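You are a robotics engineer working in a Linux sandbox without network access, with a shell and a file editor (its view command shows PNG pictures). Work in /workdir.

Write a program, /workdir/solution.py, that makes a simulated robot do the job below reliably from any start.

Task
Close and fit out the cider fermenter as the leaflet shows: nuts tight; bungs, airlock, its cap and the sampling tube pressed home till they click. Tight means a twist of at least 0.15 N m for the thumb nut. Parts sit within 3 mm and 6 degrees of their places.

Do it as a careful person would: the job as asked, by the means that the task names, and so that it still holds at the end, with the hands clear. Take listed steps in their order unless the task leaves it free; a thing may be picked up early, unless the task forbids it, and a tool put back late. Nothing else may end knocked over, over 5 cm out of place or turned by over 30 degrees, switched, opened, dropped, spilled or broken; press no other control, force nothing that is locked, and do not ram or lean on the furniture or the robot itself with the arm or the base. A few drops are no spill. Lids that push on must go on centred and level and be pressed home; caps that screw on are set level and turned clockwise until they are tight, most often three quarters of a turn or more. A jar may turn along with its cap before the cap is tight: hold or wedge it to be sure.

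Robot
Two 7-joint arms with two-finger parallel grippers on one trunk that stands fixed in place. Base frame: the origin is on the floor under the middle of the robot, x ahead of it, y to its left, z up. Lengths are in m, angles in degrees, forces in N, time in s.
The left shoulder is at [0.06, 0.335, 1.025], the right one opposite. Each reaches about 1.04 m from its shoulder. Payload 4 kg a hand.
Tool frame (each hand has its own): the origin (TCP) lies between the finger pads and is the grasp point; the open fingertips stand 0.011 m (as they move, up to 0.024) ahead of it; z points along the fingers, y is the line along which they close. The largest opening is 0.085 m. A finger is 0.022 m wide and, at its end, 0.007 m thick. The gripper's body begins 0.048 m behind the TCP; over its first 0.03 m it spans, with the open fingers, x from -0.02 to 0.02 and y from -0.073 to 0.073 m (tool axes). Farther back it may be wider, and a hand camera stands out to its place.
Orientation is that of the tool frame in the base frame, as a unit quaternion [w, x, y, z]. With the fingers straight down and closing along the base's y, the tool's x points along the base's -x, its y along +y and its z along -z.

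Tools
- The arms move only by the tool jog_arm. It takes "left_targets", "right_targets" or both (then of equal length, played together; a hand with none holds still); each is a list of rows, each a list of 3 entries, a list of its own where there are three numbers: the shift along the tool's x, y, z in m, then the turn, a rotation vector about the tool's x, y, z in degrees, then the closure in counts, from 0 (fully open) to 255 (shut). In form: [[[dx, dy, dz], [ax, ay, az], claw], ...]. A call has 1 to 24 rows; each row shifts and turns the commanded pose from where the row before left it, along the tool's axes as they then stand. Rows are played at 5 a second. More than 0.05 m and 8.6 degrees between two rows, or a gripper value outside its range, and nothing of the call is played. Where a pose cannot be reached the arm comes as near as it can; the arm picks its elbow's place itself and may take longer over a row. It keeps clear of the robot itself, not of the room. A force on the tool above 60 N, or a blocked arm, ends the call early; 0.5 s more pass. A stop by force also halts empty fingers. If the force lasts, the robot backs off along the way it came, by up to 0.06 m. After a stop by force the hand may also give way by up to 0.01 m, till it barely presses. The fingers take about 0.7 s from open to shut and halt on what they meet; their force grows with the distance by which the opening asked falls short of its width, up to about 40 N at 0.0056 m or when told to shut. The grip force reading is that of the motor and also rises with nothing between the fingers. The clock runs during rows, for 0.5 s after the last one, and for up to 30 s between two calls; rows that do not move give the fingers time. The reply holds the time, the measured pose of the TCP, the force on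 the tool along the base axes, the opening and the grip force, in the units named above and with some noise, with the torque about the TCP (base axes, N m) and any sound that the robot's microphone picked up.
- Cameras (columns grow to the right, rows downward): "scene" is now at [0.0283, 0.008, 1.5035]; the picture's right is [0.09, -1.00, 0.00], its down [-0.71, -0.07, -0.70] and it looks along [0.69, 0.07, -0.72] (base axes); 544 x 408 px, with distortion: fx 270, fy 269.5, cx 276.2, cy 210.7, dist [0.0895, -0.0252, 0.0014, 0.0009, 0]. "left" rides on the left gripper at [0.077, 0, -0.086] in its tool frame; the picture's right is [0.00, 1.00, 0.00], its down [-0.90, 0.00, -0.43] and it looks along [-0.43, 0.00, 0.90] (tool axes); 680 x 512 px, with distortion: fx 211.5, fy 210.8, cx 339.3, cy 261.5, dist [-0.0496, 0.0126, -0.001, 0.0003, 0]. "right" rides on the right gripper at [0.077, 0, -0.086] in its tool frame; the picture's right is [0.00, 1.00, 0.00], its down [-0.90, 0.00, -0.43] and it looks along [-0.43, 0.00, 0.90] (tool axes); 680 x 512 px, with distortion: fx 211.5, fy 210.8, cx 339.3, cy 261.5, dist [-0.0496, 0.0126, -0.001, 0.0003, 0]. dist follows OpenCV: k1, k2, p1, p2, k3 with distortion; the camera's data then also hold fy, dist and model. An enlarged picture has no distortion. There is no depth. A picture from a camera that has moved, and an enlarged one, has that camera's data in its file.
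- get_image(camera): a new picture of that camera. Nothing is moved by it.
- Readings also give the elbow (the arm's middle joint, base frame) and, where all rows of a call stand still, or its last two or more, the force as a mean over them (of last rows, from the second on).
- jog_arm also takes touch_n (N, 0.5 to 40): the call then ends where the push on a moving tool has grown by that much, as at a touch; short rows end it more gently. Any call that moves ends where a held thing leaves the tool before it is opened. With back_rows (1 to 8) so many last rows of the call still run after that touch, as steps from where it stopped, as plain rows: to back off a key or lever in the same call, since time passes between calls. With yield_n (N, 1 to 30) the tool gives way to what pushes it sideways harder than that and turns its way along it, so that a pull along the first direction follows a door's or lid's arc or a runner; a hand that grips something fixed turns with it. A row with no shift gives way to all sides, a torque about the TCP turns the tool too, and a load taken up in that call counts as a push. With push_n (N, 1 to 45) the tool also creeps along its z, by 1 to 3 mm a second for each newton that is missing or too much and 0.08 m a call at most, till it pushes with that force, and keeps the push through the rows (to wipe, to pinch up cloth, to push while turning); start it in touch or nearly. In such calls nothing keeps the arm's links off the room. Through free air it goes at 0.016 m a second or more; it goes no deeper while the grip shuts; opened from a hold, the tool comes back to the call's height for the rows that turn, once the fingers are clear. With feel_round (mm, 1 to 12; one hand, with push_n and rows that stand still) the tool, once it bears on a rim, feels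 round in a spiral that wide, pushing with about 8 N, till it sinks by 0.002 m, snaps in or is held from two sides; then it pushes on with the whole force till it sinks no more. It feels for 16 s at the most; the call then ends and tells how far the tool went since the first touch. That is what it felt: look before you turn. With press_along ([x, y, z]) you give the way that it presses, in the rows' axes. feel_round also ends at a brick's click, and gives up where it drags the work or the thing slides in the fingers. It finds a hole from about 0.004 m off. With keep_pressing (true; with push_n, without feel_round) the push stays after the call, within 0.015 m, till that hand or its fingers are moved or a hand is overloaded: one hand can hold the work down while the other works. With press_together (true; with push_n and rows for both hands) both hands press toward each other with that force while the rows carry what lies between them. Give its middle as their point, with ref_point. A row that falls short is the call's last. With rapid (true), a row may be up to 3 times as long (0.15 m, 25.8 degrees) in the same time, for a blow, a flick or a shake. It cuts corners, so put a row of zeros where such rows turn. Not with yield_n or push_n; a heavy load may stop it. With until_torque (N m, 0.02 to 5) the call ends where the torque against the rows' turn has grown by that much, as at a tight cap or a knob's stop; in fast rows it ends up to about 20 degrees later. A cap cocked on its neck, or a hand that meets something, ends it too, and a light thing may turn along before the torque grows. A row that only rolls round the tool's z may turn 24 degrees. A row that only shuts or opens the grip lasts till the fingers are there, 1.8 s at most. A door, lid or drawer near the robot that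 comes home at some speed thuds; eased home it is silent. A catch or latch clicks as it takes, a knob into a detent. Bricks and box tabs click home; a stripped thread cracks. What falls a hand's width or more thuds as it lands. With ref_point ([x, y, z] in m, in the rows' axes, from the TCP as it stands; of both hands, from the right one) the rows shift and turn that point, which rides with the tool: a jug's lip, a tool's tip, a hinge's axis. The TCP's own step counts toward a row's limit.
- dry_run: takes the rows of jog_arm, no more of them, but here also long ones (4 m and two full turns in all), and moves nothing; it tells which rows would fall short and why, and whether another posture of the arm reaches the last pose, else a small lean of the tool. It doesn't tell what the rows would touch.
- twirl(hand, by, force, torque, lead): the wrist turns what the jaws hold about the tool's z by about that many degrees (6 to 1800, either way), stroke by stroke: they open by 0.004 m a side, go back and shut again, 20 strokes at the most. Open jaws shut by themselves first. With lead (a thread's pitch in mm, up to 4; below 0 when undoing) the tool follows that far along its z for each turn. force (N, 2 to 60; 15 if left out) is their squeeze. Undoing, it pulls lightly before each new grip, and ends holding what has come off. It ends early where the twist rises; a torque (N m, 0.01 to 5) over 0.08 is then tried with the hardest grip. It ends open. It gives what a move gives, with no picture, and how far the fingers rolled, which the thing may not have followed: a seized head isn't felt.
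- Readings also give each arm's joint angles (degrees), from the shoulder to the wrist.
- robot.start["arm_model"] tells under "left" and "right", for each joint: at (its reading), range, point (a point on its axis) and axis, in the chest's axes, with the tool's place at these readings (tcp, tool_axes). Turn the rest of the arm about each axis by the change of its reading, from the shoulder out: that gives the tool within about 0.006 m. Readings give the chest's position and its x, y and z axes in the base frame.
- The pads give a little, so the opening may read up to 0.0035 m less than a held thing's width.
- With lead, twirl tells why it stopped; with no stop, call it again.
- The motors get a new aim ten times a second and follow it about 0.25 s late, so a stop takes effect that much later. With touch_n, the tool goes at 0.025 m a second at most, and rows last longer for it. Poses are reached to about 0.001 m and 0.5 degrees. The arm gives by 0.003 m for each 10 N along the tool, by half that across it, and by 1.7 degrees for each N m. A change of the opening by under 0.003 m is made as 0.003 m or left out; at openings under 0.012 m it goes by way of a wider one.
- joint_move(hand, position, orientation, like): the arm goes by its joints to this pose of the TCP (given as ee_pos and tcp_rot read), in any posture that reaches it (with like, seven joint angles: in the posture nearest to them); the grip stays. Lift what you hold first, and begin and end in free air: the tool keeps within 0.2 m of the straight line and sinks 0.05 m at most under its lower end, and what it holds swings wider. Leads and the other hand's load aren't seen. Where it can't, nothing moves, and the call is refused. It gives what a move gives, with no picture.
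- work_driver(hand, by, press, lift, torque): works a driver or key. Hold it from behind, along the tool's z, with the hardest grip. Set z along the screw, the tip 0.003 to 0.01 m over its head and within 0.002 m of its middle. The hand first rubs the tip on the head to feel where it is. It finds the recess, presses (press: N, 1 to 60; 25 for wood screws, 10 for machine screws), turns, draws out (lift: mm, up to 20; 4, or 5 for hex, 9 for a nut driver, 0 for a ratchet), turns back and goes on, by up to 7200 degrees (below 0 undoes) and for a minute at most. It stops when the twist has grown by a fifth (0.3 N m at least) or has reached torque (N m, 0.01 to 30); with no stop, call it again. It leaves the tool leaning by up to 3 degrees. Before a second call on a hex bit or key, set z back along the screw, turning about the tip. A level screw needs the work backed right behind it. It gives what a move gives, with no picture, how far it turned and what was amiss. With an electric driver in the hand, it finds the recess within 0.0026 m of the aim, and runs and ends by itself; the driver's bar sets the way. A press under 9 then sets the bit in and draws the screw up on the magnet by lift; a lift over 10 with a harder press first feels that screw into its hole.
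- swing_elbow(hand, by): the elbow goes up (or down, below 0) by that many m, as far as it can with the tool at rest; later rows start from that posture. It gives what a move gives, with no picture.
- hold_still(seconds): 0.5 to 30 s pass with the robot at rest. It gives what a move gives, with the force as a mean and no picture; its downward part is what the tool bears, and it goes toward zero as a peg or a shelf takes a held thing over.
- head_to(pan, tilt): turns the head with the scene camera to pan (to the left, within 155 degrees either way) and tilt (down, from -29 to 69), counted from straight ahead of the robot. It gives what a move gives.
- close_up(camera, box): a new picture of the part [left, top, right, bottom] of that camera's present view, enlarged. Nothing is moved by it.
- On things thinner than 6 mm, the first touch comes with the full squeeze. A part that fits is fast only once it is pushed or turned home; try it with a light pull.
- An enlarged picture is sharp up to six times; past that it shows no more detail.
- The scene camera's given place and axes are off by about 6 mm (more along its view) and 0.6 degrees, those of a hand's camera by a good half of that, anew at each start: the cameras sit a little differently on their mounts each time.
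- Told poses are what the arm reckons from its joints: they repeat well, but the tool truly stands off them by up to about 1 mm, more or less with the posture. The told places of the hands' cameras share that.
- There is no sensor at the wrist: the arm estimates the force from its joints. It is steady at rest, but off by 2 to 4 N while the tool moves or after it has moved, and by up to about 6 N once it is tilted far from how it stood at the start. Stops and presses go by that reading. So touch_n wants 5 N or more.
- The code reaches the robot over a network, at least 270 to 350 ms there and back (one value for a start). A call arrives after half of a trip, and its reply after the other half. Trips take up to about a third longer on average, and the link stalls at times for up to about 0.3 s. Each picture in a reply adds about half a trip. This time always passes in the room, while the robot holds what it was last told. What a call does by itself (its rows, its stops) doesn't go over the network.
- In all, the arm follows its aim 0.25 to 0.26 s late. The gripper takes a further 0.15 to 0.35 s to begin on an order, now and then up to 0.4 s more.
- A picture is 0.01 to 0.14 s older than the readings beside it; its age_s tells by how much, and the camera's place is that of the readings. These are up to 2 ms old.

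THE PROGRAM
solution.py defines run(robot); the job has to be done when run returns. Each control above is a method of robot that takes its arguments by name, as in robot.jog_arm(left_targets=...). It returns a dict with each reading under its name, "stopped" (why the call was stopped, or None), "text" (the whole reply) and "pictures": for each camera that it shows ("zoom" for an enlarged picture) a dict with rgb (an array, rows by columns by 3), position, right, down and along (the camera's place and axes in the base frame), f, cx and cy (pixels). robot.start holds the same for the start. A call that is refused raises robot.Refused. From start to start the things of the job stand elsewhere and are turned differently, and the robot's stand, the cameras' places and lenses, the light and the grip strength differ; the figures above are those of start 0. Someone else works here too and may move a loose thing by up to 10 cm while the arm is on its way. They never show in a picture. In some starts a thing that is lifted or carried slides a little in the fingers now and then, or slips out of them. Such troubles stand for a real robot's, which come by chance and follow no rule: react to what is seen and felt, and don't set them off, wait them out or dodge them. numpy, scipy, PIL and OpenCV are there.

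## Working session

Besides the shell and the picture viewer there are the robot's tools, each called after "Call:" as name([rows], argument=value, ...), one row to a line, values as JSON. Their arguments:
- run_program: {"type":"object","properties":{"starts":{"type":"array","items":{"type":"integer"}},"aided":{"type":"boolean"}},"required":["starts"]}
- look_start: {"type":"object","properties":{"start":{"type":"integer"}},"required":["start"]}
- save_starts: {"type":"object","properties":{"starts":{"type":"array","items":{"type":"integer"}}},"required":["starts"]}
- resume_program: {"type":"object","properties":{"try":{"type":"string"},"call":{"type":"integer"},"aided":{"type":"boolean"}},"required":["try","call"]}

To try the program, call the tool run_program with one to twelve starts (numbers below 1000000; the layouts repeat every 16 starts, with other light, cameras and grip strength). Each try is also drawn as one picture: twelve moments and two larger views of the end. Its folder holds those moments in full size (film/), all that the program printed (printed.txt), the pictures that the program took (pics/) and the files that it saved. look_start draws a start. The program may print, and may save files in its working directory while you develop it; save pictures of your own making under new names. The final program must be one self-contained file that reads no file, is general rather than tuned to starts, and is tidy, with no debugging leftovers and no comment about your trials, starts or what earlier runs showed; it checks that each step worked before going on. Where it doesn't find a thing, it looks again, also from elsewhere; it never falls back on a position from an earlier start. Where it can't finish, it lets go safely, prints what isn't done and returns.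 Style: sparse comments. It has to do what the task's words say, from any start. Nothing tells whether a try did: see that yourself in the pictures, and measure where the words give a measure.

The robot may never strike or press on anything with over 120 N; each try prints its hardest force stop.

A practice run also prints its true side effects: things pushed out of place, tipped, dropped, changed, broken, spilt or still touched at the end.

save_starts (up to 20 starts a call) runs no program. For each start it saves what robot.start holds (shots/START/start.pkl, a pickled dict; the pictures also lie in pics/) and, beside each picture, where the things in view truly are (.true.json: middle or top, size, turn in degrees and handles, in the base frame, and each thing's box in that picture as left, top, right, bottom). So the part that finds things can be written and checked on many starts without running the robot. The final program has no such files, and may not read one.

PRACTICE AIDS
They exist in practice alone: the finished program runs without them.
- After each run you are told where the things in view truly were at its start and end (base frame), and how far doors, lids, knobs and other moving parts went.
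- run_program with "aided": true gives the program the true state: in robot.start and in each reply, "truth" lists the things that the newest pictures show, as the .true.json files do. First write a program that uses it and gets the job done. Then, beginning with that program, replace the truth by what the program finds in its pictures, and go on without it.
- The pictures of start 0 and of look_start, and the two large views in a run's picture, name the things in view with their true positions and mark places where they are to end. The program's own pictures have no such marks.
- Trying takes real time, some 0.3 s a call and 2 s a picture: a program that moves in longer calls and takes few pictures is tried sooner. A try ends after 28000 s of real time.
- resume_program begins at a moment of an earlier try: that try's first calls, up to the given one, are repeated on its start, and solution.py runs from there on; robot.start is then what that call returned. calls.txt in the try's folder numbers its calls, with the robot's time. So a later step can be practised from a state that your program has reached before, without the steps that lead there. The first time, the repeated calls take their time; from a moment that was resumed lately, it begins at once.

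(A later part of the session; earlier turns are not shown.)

```bash
cd /workdir && cat src/b_shapes.py src/c_parts.py
```

```text
# ---------------------------------------------------------------- shapes (given in mm, kept in m)

class Piece:
    """A solid made from a plane figure."""

    CELL = 0.0002

    def draw(self, figure):
        self.low = figure.min(0) - 3 * self.CELL
        size = ((figure.max(0) - self.low) / self.CELL).astype(int) + 5
        mask = np.zeros(size[::-1], np.uint8)
        cv2.fillPoly(mask, [np.round((figure - self.low) / self.CELL * 16).astype(np.int32)], 1, shift=4)
        self.mask = ndimage.binary_erosion(mask, iterations=2)

    def within(self, a, b):
        i = np.clip(((b - self.low[1]) / self.CELL + 0.5).astype(int), 0, self.mask.shape[0] - 1)
        j = np.clip(((a - self.low[0]) / self.CELL + 0.5).astype(int), 0, self.mask.shape[1] - 1)
        return self.mask[i, j]

    def crossed(self, points, rays, ends):
        """Which of these stretches of rays pass through the piece."""
        mid = np.sum((self.middle - points) * rays, -1)
        half = np.sqrt(np.maximum(self.radius ** 2 - norm(self.middle - points) ** 2 + mid ** 2, 0))
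        slope = np.where(np.abs(rays[:, 2]) < 1e-6, 1e-6, rays[:, 2])
        levels = np.sort((self.heights - points[:, 2:]) / slope[:, None], 1)
        t0 = np.maximum(np.maximum(mid - half, levels[:, 0]), 0.0)
        t1 = np.minimum(np.minimum(mid + half, levels[:, 1]), ends)
        hit = t1 > t0
        if hit.any():
            t = t0[hit, None] + (t1 - t0)[hit, None] * np.linspace(0.02, 0.98, 26)
            hit[hit] = self.holds(points[hit, None] + t[..., None] * rays[hit, None]).any(1)
        return hit


def along_outline(corners, spacing):
    """Points and directions along a polyline."""
    steps = np.diff(corners, axis=0)
    marks = np.concatenate([[0], np.cumsum(norm(steps))])
    count = max(int(marks[-1] / spacing + 0.5123), 1)
    s = (np.arange(count) + 0.5) / count * marks[-1]
    k = np.searchsorted(marks, s) - 1
    return corners[k] + unit(steps[k]) * (s - marks[k])[:, None], unit(steps[k])


class Round(Piece):
    """A solid of revolution: (radius, height) corners, from its underside outward and up."""

    def __init__(self, profile, colour=None, at=(0, 0), lines=(), quiet=(), plain=False):
        p = self.profile = np.array(profile, float) / 1000
        self.colour, self.at = colour, np.array([*at, 0]) / 1000
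        self.heights = np.array([p[:, 1].min(), p[:, 1].max()])
        self.middle = self.at + UP * self.heights.mean()
        self.radius = np.hypot(p[:, 0].max(), np.ptp(self.heights) / 2)
        self.draw(np.where(p == [0, np.inf], [-0.001, 0], p))
        steps = np.roll(p, -1, 0) - p
        bent = (angle(steps, np.roll(steps, 1, 0)) > 25) & (not plain)
        self.circles = [c for k, c in enumerate(p) if bent[k] and c[0] > 0 and k not in quiet]
        self.circles += [np.array(c) / 1000 for c in lines]
        self.walls = [(a, d) for a, d in zip(p, steps) if d[1] > 0.0012 and a[0] > 0 and not plain]

    def holds(self, P):
        return self.within(np.hypot(P[..., 0] - self.at[0], P[..., 1] - self.at[1]), P[..., 2])

    def edges(self, eye, spacing):
        eye = eye - self.at
        facing, points, tangents = azimuth(eye), [np.zeros((0, 3))], [np.zeros((0, 3))]
        for r, z in self.circles:
            count = max(int(2 * np.pi * r / spacing), 6)
            out = heading(facing + (np.arange(count) + 0.5) * 360 / count)
            points.append(r * out + z * UP)
            tangents.append(np.cross(UP, out))
        for a, d in self.walls:
            c = (a[0] - (a[1] - eye[2]) * d[0] / d[1]) / max(np.hypot(*eye[:2]), 1e-6)
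            if abs(c) < 0.95:
                rz = along_outline(np.array([a, a + d]), spacing)[0]
                for out in heading(facing + np.degrees(np.arccos(c)) * np.array([1, -1])):
                    points.append(rz[:, :1] * out + rz[:, 1:] * UP)
                    tangents.append(np.tile(unit(d[0] * out + d[1] * UP), (len(rz), 1)))
        return np.vstack(points) + self.at, np.vstack(tangents)

    def skin(self, spacing):
        points = []
        for a, b in zip(self.profile, np.roll(self.profile, -1, 0)):
            if max(a[0], b[0]) > 0:
                for r, z in np.linspace(a, b, int(norm(b - a) / spacing) + 1, endpoint=False):
                    count = int(2 * np.pi * r / spacing) + 3
                    points.append(r * heading(np.arange(count) * 360 / count) + z * UP)
        return np.vstack(points) + self.at


class Slab(Piece):
    """An outline between two heights, with a bore in its middle."""

    CELL = 0.0003

    def __init__(self, outline, bottom, top, colour=None, bore=0, plain=False):
        self.outline, self.colour, self.bore, self.plain = np.array(outline, float) / 1000, colour, bore / 1000, plain
        self.heights = np.array([bottom, top]) / 1000
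        self.middle = np.array([*(self.outline.min(0) + self.outline.max(0)) / 2, self.heights.mean()])
        self.radius = np.hypot(norm(self.outline - self.middle[:2]).max(), np.ptp(self.heights) / 2)
        self.draw(self.outline)

    def holds(self, P):
        level = np.abs(P[..., 2] - self.middle[2]) < np.ptp(self.heights) / 2 - 0.0003
        return level & self.within(P[..., 0], P[..., 1]) & (norm(P[..., :2]) >= self.bore)

    def border(self, spacing):
        xy, d = along_outline(np.vstack([self.outline, self.outline[:1]]), spacing)
        points = [np.column_stack([xy, np.full(len(xy), z)]) for z in self.heights]
        return np.vstack(points), np.tile(np.column_stack([d, np.zeros(len(d))]), (2, 1))

    def edges(self, eye, spacing):
        return np.zeros((2, 0, 3)) if self.plain else self.border(spacing)

    def skin(self, spacing):
        low, high = self.outline.min(0), self.outline.max(0)
        x, y = np.meshgrid(np.arange(low[0], high[0], spacing), np.arange(low[1], high[1], spacing))
        inside = self.within(x, y) & (np.hypot(x, y) >= self.bore)
        face = np.column_stack([x[inside], y[inside], np.full(inside.sum(), self.heights[1])])
        return np.vstack([face, self.border(spacing)[0]])


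class Shape:
    def __init__(self, *pieces):
        self.pieces, self.skins, self.sketches = pieces, {}, {}
        points = self.skin(0.004)
        self.middle = (points.min(0) + points.max(0)) / 2
        self.radius = norm(points - self.middle).max()
        self.height = points[:, 2].max()
        self.round = all(isinstance(p, Round) and not p.at.any() for p in pieces)
        self.hollow = self.round and self.radius > 3 * self.height
        self.main = max((p for p in pieces if p.colour), key=lambda p: p.mask.shape[1] * p.CELL, default=None)
        self.solid = not self.hollow and any(p.colour not in ("wood", None) for p in pieces)

    def skin(self, grain):
        if grain not in self.skins:
            self.skins[grain] = np.vstack([p.skin(grain) for p in self.pieces])
        return self.skins[grain]

    def hides(self, points, eye):
        rays, hidden = unit(eye - points), np.zeros(len(points), bool)
        near = norm(np.cross(self.middle - points, rays)) < self.radius
        if near.any():
            for piece in self.pieces:
                hidden[near] |= piece.crossed(points[near], rays[near], norm(eye - points[near]))
        return hidden

    def edges(self, eye, spacing):
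        """Points on the edges that show from the eye, and the edges' directions there."""
        points, tangents = map(np.vstack, zip(*[p.edges(eye, spacing) for p in self.pieces]))
        seen = ~self.hides(points, eye)
        return points[seen], tangents[seen]

    def patches(self, eye, count):
        """Points well inside the coloured faces that show from the eye, and their colours."""
        points, colours = [], []
        for piece in (p for p in self.pieces if p.colour):
            P = np.random.default_rng(0).permutation(piece.skin(self.radius / 14))[:10 * count]
            P = P[~self.hides(P, eye)]
            rays = unit(eye - P)
            across = unit(np.cross(rays, [0.1, 0.2, 1]))
            for aside in (across, -across, np.cross(rays, across), np.cross(across, rays)):
                inside = piece.crossed(P + 0.0012 * aside - 0.02 * rays, rays, np.full(len(P), 0.03))
                P = np.where(inside[:, None], P, np.nan)
            points.append(P[np.isfinite(P[:, 0])][:count if piece is self.main else count // 2])
            colours += [piece.colour] * len(points[-1])
        return np.vstack(points), np.array(colours)

    def lumps(self, T):
        return [apply(T, p.skin(p.radius / 4)) for p in self.pieces]

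    def sketch(self, eye):
        """A few edge points and coloured points, as seen from about that side."""
        R = spin(2, np.arctan2(eye[1], eye[0]) * self.round)
        side = tuple(np.round(unit((eye - self.middle) @ R) * (10 if self.round else 5)))
        if side not in self.sketches:
            eye = self.middle + unit(side) * max(0.35, 3 * self.radius)
            points, tangents = self.edges(eye, self.radius / 20)
            step = len(points) // 90 + 1
            self.sketches[side] = (points[::step], tangents[::step], *self.patches(eye, 24))
        *vectors, colours = self.sketches[side]
        return (*[v @ R.T for v in vectors], colours)


class Group(Shape):
    """Shapes that stand fast together."""

    def __init__(self, members):
        self.members = members
        super().__init__()

    def skin(self, grain):
        return np.vstack([apply(T, shape.skin(grain)) for shape, T in self.members])

    def hides(self, points, eye):
        return np.any([shape.hides(apply(inv(T), points), apply(inv(T), eye)) for shape, T in self.members], 0)

    def edges(self, eye, spacing):
        found = [(shape.edges(apply(inv(T), eye), spacing), T) for shape, T in self.members]
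        points = np.vstack([apply(T, p) for (p, _), T in found])
        seen = ~self.hides(points, eye)
        return points[seen], np.vstack([d @ T[:3, :3].T for (_, d), T in found])[seen]


def arc(centre, radius, first, last, count=9):
    return (np.array(centre) + radius * heading(np.linspace(first, last, count))[:, :2]).tolist()


def rod(radius, bottom, top, **more):
    return Round([(0, bottom), (radius, bottom), (radius, top), (0, top)], **more)


def eared_disc(radius, ear, stud, pin):
    """The outline of the lid, and of the flange under it."""
    slant, neck = np.degrees(np.arctan2(stud, pin)), np.degrees(np.arcsin(ear / radius))
    return (arc((0, 0), radius, 180 + neck, 360 - neck, 40) + arc((stud, 0), ear, -90, slant)
            + arc((0, pin), ear, slant, 180 - slant) + arc((-stud, 0), ear, 180 - slant, 270))


# ---------------------------------------------------------------- the things of the job

SEAT, LID_LEVEL, STUD_TOP, BOARD = 0.1456, 0.1546, 0.172, 0.010
STUDS = np.array([[-0.083, 0, 0], [0.083, 0, 0]])
LID_PLATE, PORT_TOP, PLUG, BUNG_HEIGHT = 0.008, 0.0185, 0.014, 0.027
PORTS = {"red": (90, 16.5, 11.0), "blue": (210, 14.8, 9.4), "yellow": (330, 13.05, 7.7)}
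BOARD_HALF = np.array([0.135, 0.14])
HOLDERS = {"red": (-105, 19, 11.5), "blue": (-53, 17, 9.9), "yellow": (-1, 15.7, 8.2)}
NUTS = ("first nut", "second nut")


def port_at(colour):
    return 0.031 * heading(float(PORTS[colour][0]))


def make_jar():
    flange = Slab(eared_disc(70, 14, 83, 80), 131.8, 145.6, "white", bore=62)
    rim = Round([(48.7, 131.8), (66, 131.8), (66, 148.6), (62.5, 148.6), (60.7, 146.6), (60.7, 145.6), (48.7, 145.6)],
                "white", quiet=(0, 1, 4), lines=[(66, 145.6)])
    pin = Round([(0, 145.6), (3.86, 145.6), (3.86, 172), (2.5, 175), (0, 175)], "black", (0, 80), quiet=(2,))
    pieces = [flange, rim, pin, rod(64, 0, 130, plain=True)]
    for at in STUDS[:, :2] * 1000:
        stud = [(0, 154.6), (3, 154.6), (3, 170.4), (2, 171.9), (0, 171.9)]
        pieces += [rod(9, 145.6, 154.6, at=at), Round(stud, at=at, quiet=(2,), lines=[(3, 160.9)])]
    jar = Shape(*pieces)
    jar.main, jar.hollow = rim, True
    return jar


def make_lid():
    pieces = [Slab(eared_disc(66, 14, 83, 80), 0, 8.1, "white")]
    for colour, (_, outer, inner) in PORTS.items():
        collar = [(inner, 8.1), (outer, 8.1), (outer, 18.5), (inner + 0.8, 18.5), (inner, 17.7)]
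        pieces.append(Round(collar, at=port_at(colour)[:2] * 1000, quiet=(0, 3), lines=[(outer, 12.5)]))
    for at, r in (((-83, 0), 3.64), ((83, 0), 3.64), ((0, 80), 4.6)):
        pieces.append(Round([(r, 7), (r + 1, 7), (r + 1, 8.1), (r, 8.1)], at=at, quiet=(0, 1, 2)))
    return Shape(*pieces)


def make_board(posts, rails=()):
    corners = np.array([[-1, -1], [1, -1], [1, 1], [-1, 1]])
    pieces = [Round([(bore, 10), (r, 10), (r, top), (bore, top)], "wood", at, quiet=(0,)) for at, r, bore, top in posts]
    pieces += [Slab(at + corners * (4, 35), 10, 22, plain=True) for at in rails]
    return Shape(Slab(corners * BOARD_HALF * 1000, 0, 10, "board"), *pieces)


def make_bung(colour, head, bore):
    plug = PORTS[colour][2]
    profile = [(bore, 0), (plug - 1.8, 0), (plug, 6), (plug, 14), (head, 14), (head, 26), (head - 1, 27),
               (bore + 1.5, 27), (bore, 25.1)]
    return Shape(Round(profile, colour, quiet=(0,)))


def make_shapes():
    jar = make_jar()
    nut = Shape(Round([(3.3, 0), (7, 0), (7, 6), (3.3, 6)], "brass", quiet=(3,)),
                Round([(3.3, 6), (12.9, 6), (12.9, 18), (3.3, 18)], "black", quiet=(0,)))
    body = [(0, 0), (2.4, 0), (4, 2.6), (4, 23), (6.7, 23), (16, 29), (16, 66), (14.5, 66), (14.5, 32), (4, 32),
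            (4, 71.2), (2.6, 74), (0, 74)]
    bell = [(6.6, 1.2), (8.4, 0), (8.8, 0), (9.3, 0.4), (9.3, 33.4), (0, 33.4), (0, 30.3), (6.6, 30.3)]
    shapes = {
        "jar": jar,
        "studs": Shape(*jar.pieces[5::2]),
        "lid board": make_board([((x, -95), r, bore, 25) for x, r, bore in HOLDERS.values()], [(-50, 30), (50, 30)]),
        "airlock board": make_board([((-95, 0), 11, 4.5, 80), ((-95, 90), 9.6, 2.8, 80), ((-95, -90), 11.5, 4.8, 34)]),
        "lid": make_lid(),
        "seal ring": Shape(Round([(50.3, 0), (60.2, 0), (60.2, 8.8), (50.3, 8.8)], "orange")),
        "airlock cap": Shape(Round([(16.4, 0), (19.5, 0), (19.5, 22.6), (18.1, 24), (0, 24), (0, 21), (16.4, 21)], "red")),
        "red bung": make_bung("red", 15, 4.45),
        "blue bung": make_bung("blue", 12.9, 2.4),
        "yellow bung": make_bung("yellow", 11.3, 3.9),
        "bell": Shape(Round(bell, "green", lines=[(9.3, 30.3)], quiet=(1, 7))),
        "sampling tube": Shape(Round([(0, 0), (2.4, 0), (3.5, 2.5), (3.5, 88), (0, 88)], quiet=(3,)),
                               Round([(0, 88), (8, 88), (8, 107), (5, 110), (0, 110)], "black"),
                               Round([(0, 110), (3.6, 110), (3.6, 114.5), (2.6, 120), (0, 120)])),
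        "airlock body": Shape(Round(body, "pale", quiet=(2, 8, 9, 10), lines=[(16, 32)])),
        "thermometer": Shape(Round([(0, 0), (1.2, 0), (1.95, 2.5), (1.95, 95), (0, 95)], "pale", quiet=(2,)), rod(6.2, 95, 104),
                             Round([(0, 104), (18.9, 104), (18.9, 115), (17.9, 116), (0, 116)], "pale", lines=[(17, 116)], quiet=(3,))),
    }
    return {**shapes, **{name: nut for name in NUTS}}


class Fitting:
    """Where a part belongs on the one that takes it, how deep it goes in, and where it may be held.

    Bands are (bottom, top, width) or (bottom, top, width, x, y); spares serve only to pass the part to the other hand.
    The fingers stay above the part's level "keep", and let go of it "drop" above its place; it may stick "rest" above that.
    A part that clicks home has a level and an opening at which the fingertips can press on it."""

    def __init__(self, parent, at, entry, keep, bands, spares=(), lean=60, drop=0.0, rest=0.0, pressed=()):
        self.parent, self.at, self.entry, self.keep = parent, pose(p=at), entry / 1000, keep / 1000
        self.bands, self.spares, self.lean, self.drop, self.rest = list(bands), list(spares), lean, drop / 1000, rest / 1000
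        self.pressed = [size / 1000 for size in pressed]


def make_fittings():
    collars = [(8.1, 18.5, 2 * PORTS[c][1], *port_at(c)[:2] * 1000) for c in PORTS]
    fittings = {
        "seal ring": Fitting("jar", UP * SEAT, 3, 1.5, [(0, 8.8, 11.2, 0, 54.6)], lean=30, drop=2.5),
        "lid": Fitting("jar", UP * LID_LEVEL, 20.4, 8.1, collars, lean=40),
    }
    for name, stud in zip(NUTS, STUDS):
        fittings[name] = Fitting("jar", stud + UP * (LID_LEVEL + LID_PLATE), 9.4, 0, [(6, 18, 27)], [(0, 6, 14)], lean=20, rest=6)
    for colour, head in (("red", 30), ("blue", 25.8), ("yellow", 22.6)):
        fittings[colour + " bung"] = Fitting("lid", port_at(colour) + UP * (PORT_TOP - PLUG), 14, 14.5, [(14, 26, head)],
                                             [(5, 14, 2 * PORTS[colour][2])], rest=11.5, pressed=(27, 13))
    stem = [(z, z + 28, 4) for z in (12, 40, 68)]
    fittings.update({
        "airlock body": Fitting("red bung", UP * 0.0036, 23.4, 24, [(29, 50, 32), (45, 66, 32)], [(3, 23, 8)],
                                rest=18, pressed=(66, 24)),
        "bell": Fitting("airlock body", UP * 0.0435, 26, 21, [(17, 33, 18.8)], [(0, 17, 18.8)], lean=70, drop=3),
        "airlock cap": Fitting("airlock body", UP * 0.0595, 6.5, -5, [(0, 23, 39)], rest=5, pressed=(24, 13)),
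        "thermometer": Fitting("blue bung", UP * -0.068, 95, 96, [(104, 116, 38)], stem, lean=70),
        "sampling tube": Fitting("yellow bung", UP * -0.062, 89, 89, [(88, 107, 16)], [(z, z + 28, 7) for z in (30, 58)],
                                 rest=8, pressed=(120, 0)),
    })
    return fittings
```

```bash
cd /workdir && cat src/d_fit.py src/e_find.py
```

```text
# ---------------------------------------------------------------- fitting shapes to pictures

# Ranges of log(red / green), log(green / blue) and log brightness, all against white.
COLOURS = {
    "red": (0.7, 9, -0.4, 0.42, -3, 1), "orange": (0.5, 1.4, 0.3, 1.3, -2.2, 1), "yellow": (0, 0.55, 0.62, 9, -2, 1),
    "green": (-9, -0.18, 0.05, 2, -2.8, 1), "blue": (-9, 0, -9, -0.3, -3, 1), "black": (-0.3, 0.3, -0.35, 0.25, -9, -1.0),
    "brass": (0.1, 0.9, 0.3, 9, -3, 1), "pale": (-0.3, 0.07, -0.2, 0.09, -1.3, 1),
    "white": (-0.08, 0.07, -0.1, 0.09, -0.8, 1), "board": (0.01, 0.15, 0.1, 0.3, -1.2, 0.5), "wood": (0.1, 0.45, 0.17, 0.7, -1.6, 0.5),
    "cloth": (0.35, 9, -0.3, 0.2, -2.2, 1),
}
MAP_CORNER, MAP_SIZE = np.array([0.42, -0.75]), np.array([0.75, 1.5])


def sample(image, uv):
    uv = uv.astype(np.float32)
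    flat = uv.reshape(len(uv), -1, 2)
    out = cv2.remap(image, flat[..., 0], flat[..., 1], cv2.INTER_LINEAR, borderMode=cv2.BORDER_REPLICATE)
    return out.reshape(uv.shape[:-1] + image.shape[2:])


class View:
    """An enlarged picture and the pose of its camera."""

    def __init__(self, camera, picture, mount, hands=(), white=None):
        self.camera, self.rgb, self.white = camera, picture["rgb"], white
        self.hands = self.screens = list(hands)
        axes = np.column_stack([picture[k] for k in ("right", "down", "along")])
        self.T = pose(Rotation.from_matrix(axes).as_matrix(), picture["position"]) @ mount
        self.f, self.centre = picture["f"], np.array([picture["cx"], picture["cy"]])
        self.size = np.array(self.rgb.shape[1::-1])
        self.tone = cv2.GaussianBlur(np.log(self.rgb.astype(np.float32) + 20), (0, 0), 0.7)
        self.grains, self.masks = {}, {}

    @property
    def eye(self):
        return self.T[:3, 3]

    def project(self, P):
        x, y, z = self.T[:3, :3].T @ np.reshape(P, (-1, 3)).T - (self.eye @ self.T[:3, :3])[:, None]
        z = self.f / np.maximum(z, 1e-3)
        return np.stack([x * z + self.centre[0], y * z + self.centre[1]], -1).reshape(np.shape(P)[:-1] + (2,))

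    def ray(self, uv):
        xy = (uv - self.centre) / self.f
        return unit(np.concatenate([xy, np.ones_like(xy[..., :1])], -1) @ self.T[:3, :3].T)

    def on_level(self, uv, z):
        d = self.ray(uv)
        return self.eye + d * (z - self.eye[2]) / np.minimum(d[..., 2:], -1e-3)

    def pixel(self, P):
        """The size of a pixel at that place."""
        return max((P - self.eye) @ self.T[:3, 2], 0.02) / self.f

    def hues(self):
        red, green, blue = np.moveaxis(np.log(cv2.GaussianBlur(self.rgb, (0, 0), 1.0).astype(np.float32) + 6), -1, 0)
        return np.stack([red - green, green - blue, np.maximum(np.maximum(red, green), blue)], -1)

    def like(self, colour, uv=None):
        """How well the picture, or some points of it, match a colour: from 0 to 1."""
        if colour not in self.masks:
            hues, (low, high) = self.hues(), (np.reshape(COLOURS[colour], (3, 2)).T + self.white).astype(np.float32)
            a, b, c = np.moveaxis(np.minimum(hues - low, high - hues), -1, 0)
            self.masks[colour] = (255 * np.clip(0.5 + np.minimum(np.minimum(a, b), c) / 0.04, 0, 1)).astype(np.uint8)
        return (self.masks[colour] if uv is None else sample(self.masks[colour], uv)) / np.float32(255)

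    def covered(self, screens):
        """The pixels that these things take up."""
        mask = np.zeros(self.rgb.shape[:2], np.uint8)
        for shape, T in screens:
            for corners in apply(T, shape.corners) if isinstance(shape, Gripper) else shape.lumps(T):
                if ((corners - self.eye) @ self.T[:3, 2]).max() > 0.01:
                    cv2.fillConvexPoly(mask, cv2.convexHull(np.clip(self.project(corners), -9e3, 9e3).astype(np.int32)), 1)
        return mask > 0

    def patches(self, mask, level, area):
        """The convex hulls of the parts of a mask that are larger than that area, in square metres."""
        hulls = np.zeros(mask.shape, np.uint8)
        for contour in cv2.findContours(mask.astype(np.uint8), cv2.RETR_EXTERNAL, cv2.CHAIN_APPROX_SIMPLE)[0]:
            if cv2.contourArea(contour) > 200 and cv2.contourArea(self.on_level(contour[:, 0], level)[:, :2].astype(np.float32)) > area:
                cv2.fillConvexPoly(hulls, cv2.convexHull(contour), 1)
        return hulls > 0

    def grain(self, blur, uv):
        """How strongly edges run which way at these points, as vectors of the doubled angle."""
        blur = 1.4 ** round(np.log(max(blur, 1.0)) / np.log(1.4))
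        if blur not in self.grains:
            tone = cv2.GaussianBlur(self.tone, (0, 0), min(blur / 2, 1.5))
            gx, gy = (cv2.Sobel(tone, cv2.CV_32F, *d, scale=1 / 8) for d in ((1, 0), (0, 1)))
            xx, xy, yy = ((a * b).sum(-1) for a, b in ((gx, gx), (gx, gy), (gy, gy)))
            field = np.dstack([xx - yy, 2 * xy]) / (xx + yy + 0.02 ** 2)[..., None]
            self.grains[blur] = (cv2.GaussianBlur(field, (0, 0), blur) * 30000).astype(np.int16)
        return sample(self.grains[blur], uv) * np.float32(max(blur / 2, 1.0) / 30000)

    def framed(self, uv):
        u, v = uv[..., 0], uv[..., 1]
        return (u > 2) & (v > 2) & (u < self.size[0] - 3) & (v < self.size[1] - 3)

    def laid_flat(self, image, z, cell):
        """An image of bytes as a map, from 0 to 1, of the table top at that level; rows run along x."""
        K = np.array([[self.f, 0, self.centre[0]], [0, self.f, self.centre[1]], [0, 0, 1]])
        H = K @ self.T[:3, :3].T @ np.column_stack([[0, cell, 0], [cell, 0, 0], [*MAP_CORNER, z] - self.eye])
        return cv2.warpPerspective(image, H, tuple((MAP_SIZE / cell).astype(int)[::-1]), flags=cv2.WARP_INVERSE_MAP) / np.float32(255)

    def shows(self, P):
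        seen = self.framed(self.project(P))
        for shape, T in self.screens:
            back = inv(T)
            seen[seen] = ~shape.hides(apply(back, P[seen]), apply(back, self.eye))
        return seen


def outline(view, shape, T, count=150):
    """Edge points that the view should show, where they fall in it, and the normals there."""
    spacing = max(shape.radius * 6 / count, 2.5 * view.pixel(apply(T, shape.middle)))
    points, tangents = shape.edges(apply(inv(T), view.eye), spacing)
    P, D = apply(T, points), tangents @ T[:3, :3].T
    seen = view.shows(P)
    P, D = P[seen], D[seen]
    uv = view.project(P)
    step = view.project(P + D * spacing) - uv
    length = norm(step) * view.pixel(apply(T, shape.middle))
    return P, uv, unit(step) @ [[0, 1], [-1, 0]], length


def nearest_edges(view, uv, normals, reach):
    """Offset along each normal to the likeliest edge, and how clear that edge is."""
    steps = np.arange(-int(reach) - 3, int(reach) + 4.0)
    across = normals @ [[0, 1], [-1, 0]]
    line = uv[:, None] + steps[:, None] * normals[:, None]
    a, b, c = [sample(view.tone, line + s * across[:, None]) for s in (-1.5, 0, 1.5)]
    tone = (a + b + c) / 3
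    slope = norm(tone[:, 2:] - tone[:, :-2]) / 2
    skew = norm(c - a)[:, 1:-1] / 3
    mid = slope[:, 1:-1]
    clear = np.maximum(mid - 1.5 * skew[:, 1:-1], 0)
    clear = clear ** 2 / (clear ** 2 + 0.025 ** 2)
    peak = (mid >= slope[:, :-2]) & (mid > slope[:, 2:])
    merit = peak * clear * mid ** 0.3 * np.exp(-0.5 * (steps[2:-2] / (0.6 * reach)) ** 2)
    k, rows = merit.argmax(1), np.arange(len(uv))
    before, at, after = slope[rows, k], slope[rows, k + 1], slope[rows, k + 2]
    fine = np.clip(0.5 * (after - before) / np.maximum(2 * at - before - after, 1e-6), -0.5, 0.5)
    return steps[2:-2][k] + fine, clear[rows, k] * peak[rows, k]


def doubled(normals):
    return np.stack([normals[..., 0] ** 2 - normals[..., 1] ** 2, 2 * normals[..., 0] * normals[..., 1]], -1)


def best_shift(view, shape, T, reach, depth=0.0):
    """The shift, up to the reach across the view and the depth along it, that lays the shape best on the edges."""
    _, uv, normals, length = outline(view, shape, T)
    if len(uv) < 5:
        return np.zeros(3)
    middle = apply(T, shape.middle)
    pixel, centre, away = view.pixel(middle), view.project(middle), middle - view.eye
    steps = np.linspace(-1, 1, 25) * reach / pixel
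    grid = np.stack(np.meshgrid(steps, steps), -1).reshape(-1, 2)
    blur, found = 0.7 * (steps[1] - steps[0]), []
    for farther in np.linspace(-1, 1, 7) * depth / norm(away) if depth else [0.0]:
        match = np.sum(view.grain(blur, centre + (uv - centre) / (1 + farther) + grid[:, None]) * doubled(normals), -1) @ length
        match *= 1 - 0.1 * (norm(grid) / steps[-1]) ** 2
        found.append((match.max(), farther * away + view.T[:3, :2] @ grid[match.argmax()] * pixel))
    return max(found, key=lambda f: f[0])[1]


def twist(T, change, about):
    return shifted(turned(T, Rotation.from_rotvec(change[3:]).as_matrix(), about), change[:3])


def doubt(shift, tilt, turn=None, axes=np.eye(3)):
    """Weights that tie a pose to its first guess; shifts in m and angles in degrees, along the axes."""
    angles = np.radians(np.ones(3) * (tilt if turn is None else [tilt, tilt, turn]))
    W = np.zeros((6, 6))
    W[:3, :3] = axes @ np.diag(1 / (np.ones(3) * shift) ** 2) @ axes.T
    W[3:, 3:] = axes @ np.diag(1 / angles ** 2) @ axes.T
    return W


class Fit:
    """Moves a shape till its edges lie on those of the pictures.

    Each view may shift a little; with mounts, the cameras' seats are corrected too."""

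    SLACK = {"left": 0.0005, "right": 0.0005, "scene": 0.002}

    def __init__(self, shape, T, views, ties, reaches=(3, 2, 1.2, 0.7, 0.5, 0.5), slack=1.0, mounts=None,
                 search=0.0, count=150):
        self.shape, self.views, self.T = shape, views, T
        cameras = sorted({v.camera for v in views}) if mounts else []
        size = 6 + 3 * len(views) + 6 * len(cameras)
        shifts = [slice(6 + 3 * k, 9 + 3 * k) for k in range(len(views))]
        seats = {c: slice(size - 6 * k - 6, size - 6 * k) for k, c in enumerate(cameras)}
        prior, x = np.zeros((size, size)), np.zeros(size)
        prior[:6, :6] = ties
        for view, k in zip(views, shifts):
            prior[k, k] = np.eye(3) / (slack * self.SLACK[view.camera]) ** 2
        for camera, k in seats.items():
            prior[k, k] = doubt(0.006, 0.6) if camera == "scene" else doubt(0.003, 0.35)
        told = [v.T for v in views]
        if search:
            for view, k in zip(views, shifts):
                for reach in (search, search / 3):
                    x[k] -= best_shift(view, shape, shifted(T, -x[k]), reach, reach)
                view.T = shifted(view.T, x[k])
        for reach in reaches:
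            H, g = prior.copy(), -prior @ x
            for view, k in zip(views, shifts):
                P, J, off, weight = self.measure(view, reach / 1000, count)
                rows = np.zeros((len(P), size))
                rows[:, :6] = np.hstack([J, np.cross(P - apply(self.T, shape.middle), J)])
                rows[:, k] = -J
                if mounts:
                    R = view.T[:3, :3]
                    rows[:, seats[view.camera]] = -np.hstack([J @ R, np.cross(P - view.eye, J) @ R])
                H += rows.T @ (rows * weight[:, None])
                g += rows.T @ (off * weight)
            step = np.linalg.solve(H, g)
            x += step
            self.T = twist(self.T, step[:6], apply(self.T, shape.middle))
            for view, first, k in zip(views, told, shifts):
                seat = twist(np.eye(4), x[seats[view.camera]], np.zeros(3)) if mounts else np.eye(4)
                view.T = shifted(first @ seat, x[k])
        self.spread = np.linalg.inv(H)[:6, :6]
        self.judge(count)
        self.poses = [v.T for v in views]
        for view, first in zip(views, told):
            view.T = first
        for camera, k in seats.items():
            mounts[camera] = mounts[camera] @ twist(np.eye(4), x[k], np.zeros(3))

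    def measure(self, view, reach, count):
        P, uv, normals, length = outline(view, self.shape, self.T, count)
        if len(P) < 5:
            return np.zeros((0, 3)), np.zeros((0, 3)), np.zeros(0), np.zeros(0)
        pixel = view.pixel(apply(self.T, self.shape.middle))
        reach = max(reach / pixel, 2.0)
        off, clear = nearest_edges(view, uv, normals, reach)
        depth = (P - view.eye) @ view.T[:3, 2]
        J = np.column_stack([normals, -np.sum(normals * (uv - view.centre), 1) / view.f])
        J = J @ view.T[:3, :3].T * (view.f / depth)[:, None]
        noise = max(1.2, 0.0003 / pixel, 0.25 * reach)
        weight = clear * length / length.max() / (1 + (off / (0.4 * reach)) ** 2) / noise ** 2
        return P, J, off, weight

    def judge(self, count):
        """Notes the share of the edges that were found in each view."""
        self.shares, self.lengths, self.marks = [], [], []
        for view in self.views:
            P, uv, normals, length = outline(view, self.shape, self.T, count)
            found = np.zeros(len(P))
            if len(P):
                close = max(0.0003 / view.pixel(apply(self.T, self.shape.middle)), 0.9)
                off, clear = nearest_edges(view, uv, normals, 2 * close)
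                found = clear * np.exp(-0.5 * (off / close) ** 2)
            self.lengths.append(length.sum())
            self.marks.append((P, found, length))
            self.shares.append(found @ length / max(length.sum(), 1e-9))
        self.share = np.dot(self.shares, self.lengths) / max(sum(self.lengths), 1e-9)
        self.least = min(share for share, length in zip(self.shares, self.lengths) if length >= 0.15 * max(self.lengths))

    def share_from(self, pivot):
        """The share of the edges found, where those far from the pivot count more."""
        P, found, length = map(np.concatenate, zip(*self.marks))
        weights = length * (norm(P - pivot) + 0.01) ** 2
        return found @ weights / max(weights.sum(), 1e-12)

    def keep(self):
        """Leaves the views where they agree with the shape."""
        for view, T in zip(self.views, self.poses):
            view.T = T
        return self


# ---------------------------------------------------------------- finding shapes in pictures

def agreement(view, shape, poses, blur, screened=False):
    """How well edges and colours of the picture bear out each of some like poses, and how much of the shape shows."""
    first = poses[0]
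    points, tangents, patches, colours = shape.sketch(apply(inv(first), view.eye))
    P, pixel = apply(first, points), view.pixel(apply(first, shape.middle))
    step = view.project(P + 0.001 * tangents @ first[:3, :3].T) - view.project(P)
    weights, shades = norm(step) / norm(step).sum(), np.full(len(patches), 1 / max(len(patches), 1))
    if screened:
        weights, shades = weights * view.shows(P), shades * view.shows(apply(first, patches))
    uv = view.project(apply(poses, points))
    edges = (np.sum(view.grain(blur / pixel, uv) * doubled(unit(step)), -1) * view.framed(uv)) @ -weights
    uv, colour = view.project(apply(poses, patches)), np.zeros(len(poses))
    for name in set(colours):
        k = colours == name
        colour += (view.like(name, uv[:, k]) * view.framed(uv[:, k])) @ shades[k]
    return edges, colour, shades.sum()


def colour_factor(share):
    return np.minimum(share + 0.45, 1) * np.minimum(share / 0.25, 1)


def mouth_sign(views, shape, T):
    """Above zero if the ends of a cup are dark and light as its pose demands."""
    vote = 0.0
    for view in views:
        facing = unit(view.eye - apply(T, shape.middle)) @ T[:3, 2]
        end = apply(T, 0.003 * heading(np.arange(0, 360, 60.0)) + UP * shape.height * (facing > 0))
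        wall = apply(T, shape.sketch(apply(inv(T), view.eye))[2])
        if view.shows(end).all() and len(wall):
            inside, around = (sample(view.hues()[..., 2], view.project(P)[None]) for P in (end, wall))
            vote += facing * np.clip(np.median(inside) - np.percentile(around, 80) + 0.45, -0.3, 0.3)
    return vote


def attitudes(shape):
    """Ways in which a shape may stand or lie."""
    if not shape.round:
        return rot(UP, np.arange(0, 360, 6.0))
    step = 15 if shape.height > 0.05 else 30
    rings = [(8, 60)] if shape.hollow else [(25, 45), (55, 30), (85, step), (110, 30)]
    axes = [UP, *([] if shape.hollow else [-UP]), *[-sight(np.arange(0, 360.0, s), np.full(360 // s, t)) for t, s in rings]]
    return np.array([align(UP, axis) for axis in np.vstack(axes)])


def sight(towards, slant):
    """The direction that looks down, slanted towards an azimuth."""
    slant = np.radians(slant)[..., None]
    return heading(np.asarray(towards, float)) * np.sin(slant) - UP * np.cos(slant)


def spots(views, shape, supports, count):
    """Places where a patch of the shape's colour and size shows in all views that look there."""
    main = shape.main
    cell = max(0.003, main.radius / 10)
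    r = np.hypot(*np.mgrid[-20:21, -20:21]) * cell / main.radius
    inner, outer = (np.abs(r - 0.9) < 0.1, np.abs(r - 0.5) < 0.2) if shape.hollow else (r < 0.6, np.abs(r - 1.5) < 0.35)
    kernel = (inner / inner.sum() - 0.8 * outer / outer.sum()).astype(np.float32)
    images = []
    for view in views:
        free = ~view.covered([(s, T) for s, T in view.screens if s.solid])
        if shape.round:
            paper = view.patches(ndimage.binary_opening(free & (view.like("white") > 0.5), iterations=2), supports[0][0], 0.005)
            free &= ~ndimage.binary_dilation(paper, iterations=5)
        images.append((255 * np.dstack([view.like(main.colour) * free, free])).astype(np.uint8))
    rests = -((shape.skin(0.004) - main.middle) @ attitudes(shape)[:, 2].T).min(0)
    found = []
    for level, there in supports:
        for z in level + np.unique(np.round(rests / 0.008)) * 0.008:
            votes = sum(view.laid_flat(image, z, cell) for view, image in zip(views, images))
            merit = cv2.filter2D(votes[..., 0] / (votes[..., 1] + 1.5), -1, kernel)
            peaks = np.argwhere((merit == cv2.dilate(merit, np.ones((7, 7)))) & (merit > 0.06))
            places = np.column_stack([MAP_CORNER + peaks * cell, np.full(len(peaks), z)])
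            found += [(merit[i, j], p) for (i, j), p, ok in zip(peaks, places, there(places)) if ok]
    kept = []
    for _, place in sorted(found, key=lambda f: -f[0]):
        if len(kept) < count and all(norm((place - p)[:2]) > 0.9 * main.radius for p in kept):
            kept.append(place)
    return kept


def likelihood(views, shape, poses, blur):
    edges, colour, _ = np.mean([np.broadcast_arrays(*agreement(view, shape, poses, blur)) for view in views], 0)
    return (edges + 0.2) * (colour_factor(colour) + 0.3 * colour)


def guesses(views, shape, spot, supports):
    """Likely poses of a shape near a spot, with their merits. Supports are levels and tests of where they lie."""
    main, found = shape.main, []
    steps = np.linspace(-1, 1, 9 if shape.round else 13) * main.radius * (0.6 if main.radius < 0.03 else 0.3)
    grid = np.stack(np.meshgrid(steps, steps, [0.0]), -1).reshape(-1, 3) + spot * (1, 1, 0)
    for R in attitudes(shape):
        rest = -((shape.skin(0.004) - main.middle) @ R[2]).min()
        places = [grid + UP * (level + rest) for level, there in supports if there(grid).any() and abs(level + rest - spot[2]) < 0.05]
        if places:
            poses = pose(R, np.vstack(places) - R @ main.middle)
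            merit = likelihood(views, shape, poses, 0.8 * (steps[1] - steps[0]))
            found.append((merit.max(), poses[merit.argmax()]))
    return found


def distinct(shape, found, count):
    """The best guesses that differ in their attitudes."""
    kept, k = [], 2 if shape.round else 0
    for merit, T in sorted(found, key=lambda f: -f[0]):
        if merit > 0.08 and len(kept) < count and all(angle(K[:3, k], T[:3, k]) > 40 for K in kept):
            kept.append(T)
    return kept


def home_in(shape, T, views, reach=0.006, tilts=True):
    """Random steps, smaller and smaller, towards the pose that suits all views best."""
    dice = np.random.default_rng(1)
    for size in reach * np.array([1, 0.6, 0.35, 0.2]):
        steps = dice.normal(size=(150, 3))
        steps[0] = 0
        spins = np.outer(steps @ T[:3, 2], T[:3, 2])
        axes = (steps - spins) * tilts + spins * (not shape.round)
        for turning in {False, axes.any()}:
            if turning:
                turns = Rotation.from_rotvec(axes * min(size / shape.main.radius * 0.8, 0.3)).as_matrix()
                poses = turned(T, turns, apply(T, shape.main.middle))
            else:
                poses = shifted(np.tile(T, (len(steps), 1, 1)), steps * size * (1, 1, 1 if shape.round or tilts else 0.4))
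            scores = [agreement(view, shape, poses, max(size / 2, 0.001), True) for view in views]
            T = poses[np.argmax(sum(edges + 0.7 * colour for edges, colour, _ in scores))]
    return T


def along_lines(view, shape, floor):
    """Poses in which a long, thin shape would lie along one of the view's straight lines, with their merits."""
    edges = cv2.Canny(view.rgb, 60, 120) * ~view.covered([(s, T) for s, T in view.screens if s.solid])
    level = floor(view.eye)
    length = 0.4 * shape.height / view.pixel(view.on_level(view.size / 2, level))
    lines, found = cv2.HoughLinesP(edges, 1, np.radians(1), int(length / 2), None, length, 4), []
    for line in () if lines is None else lines.reshape(-1, 2, 2):
        for uv in (line, line[::-1]):
            foot, top = view.on_level(uv, floor(view.on_level(uv, level))[:, None] + [[0.003], [0.013]])
            if 0.35 < norm(top - foot) / shape.height < 1.1:
                poses = pose(align(UP, top - foot), foot + np.arange(-0.04, 0.006, 0.003)[:, None] * unit(top - foot))
                merit = agreement(view, shape, poses, 0.0015)[0]
                found.append((merit.max(), poses[merit.argmax()]))
    return found
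```

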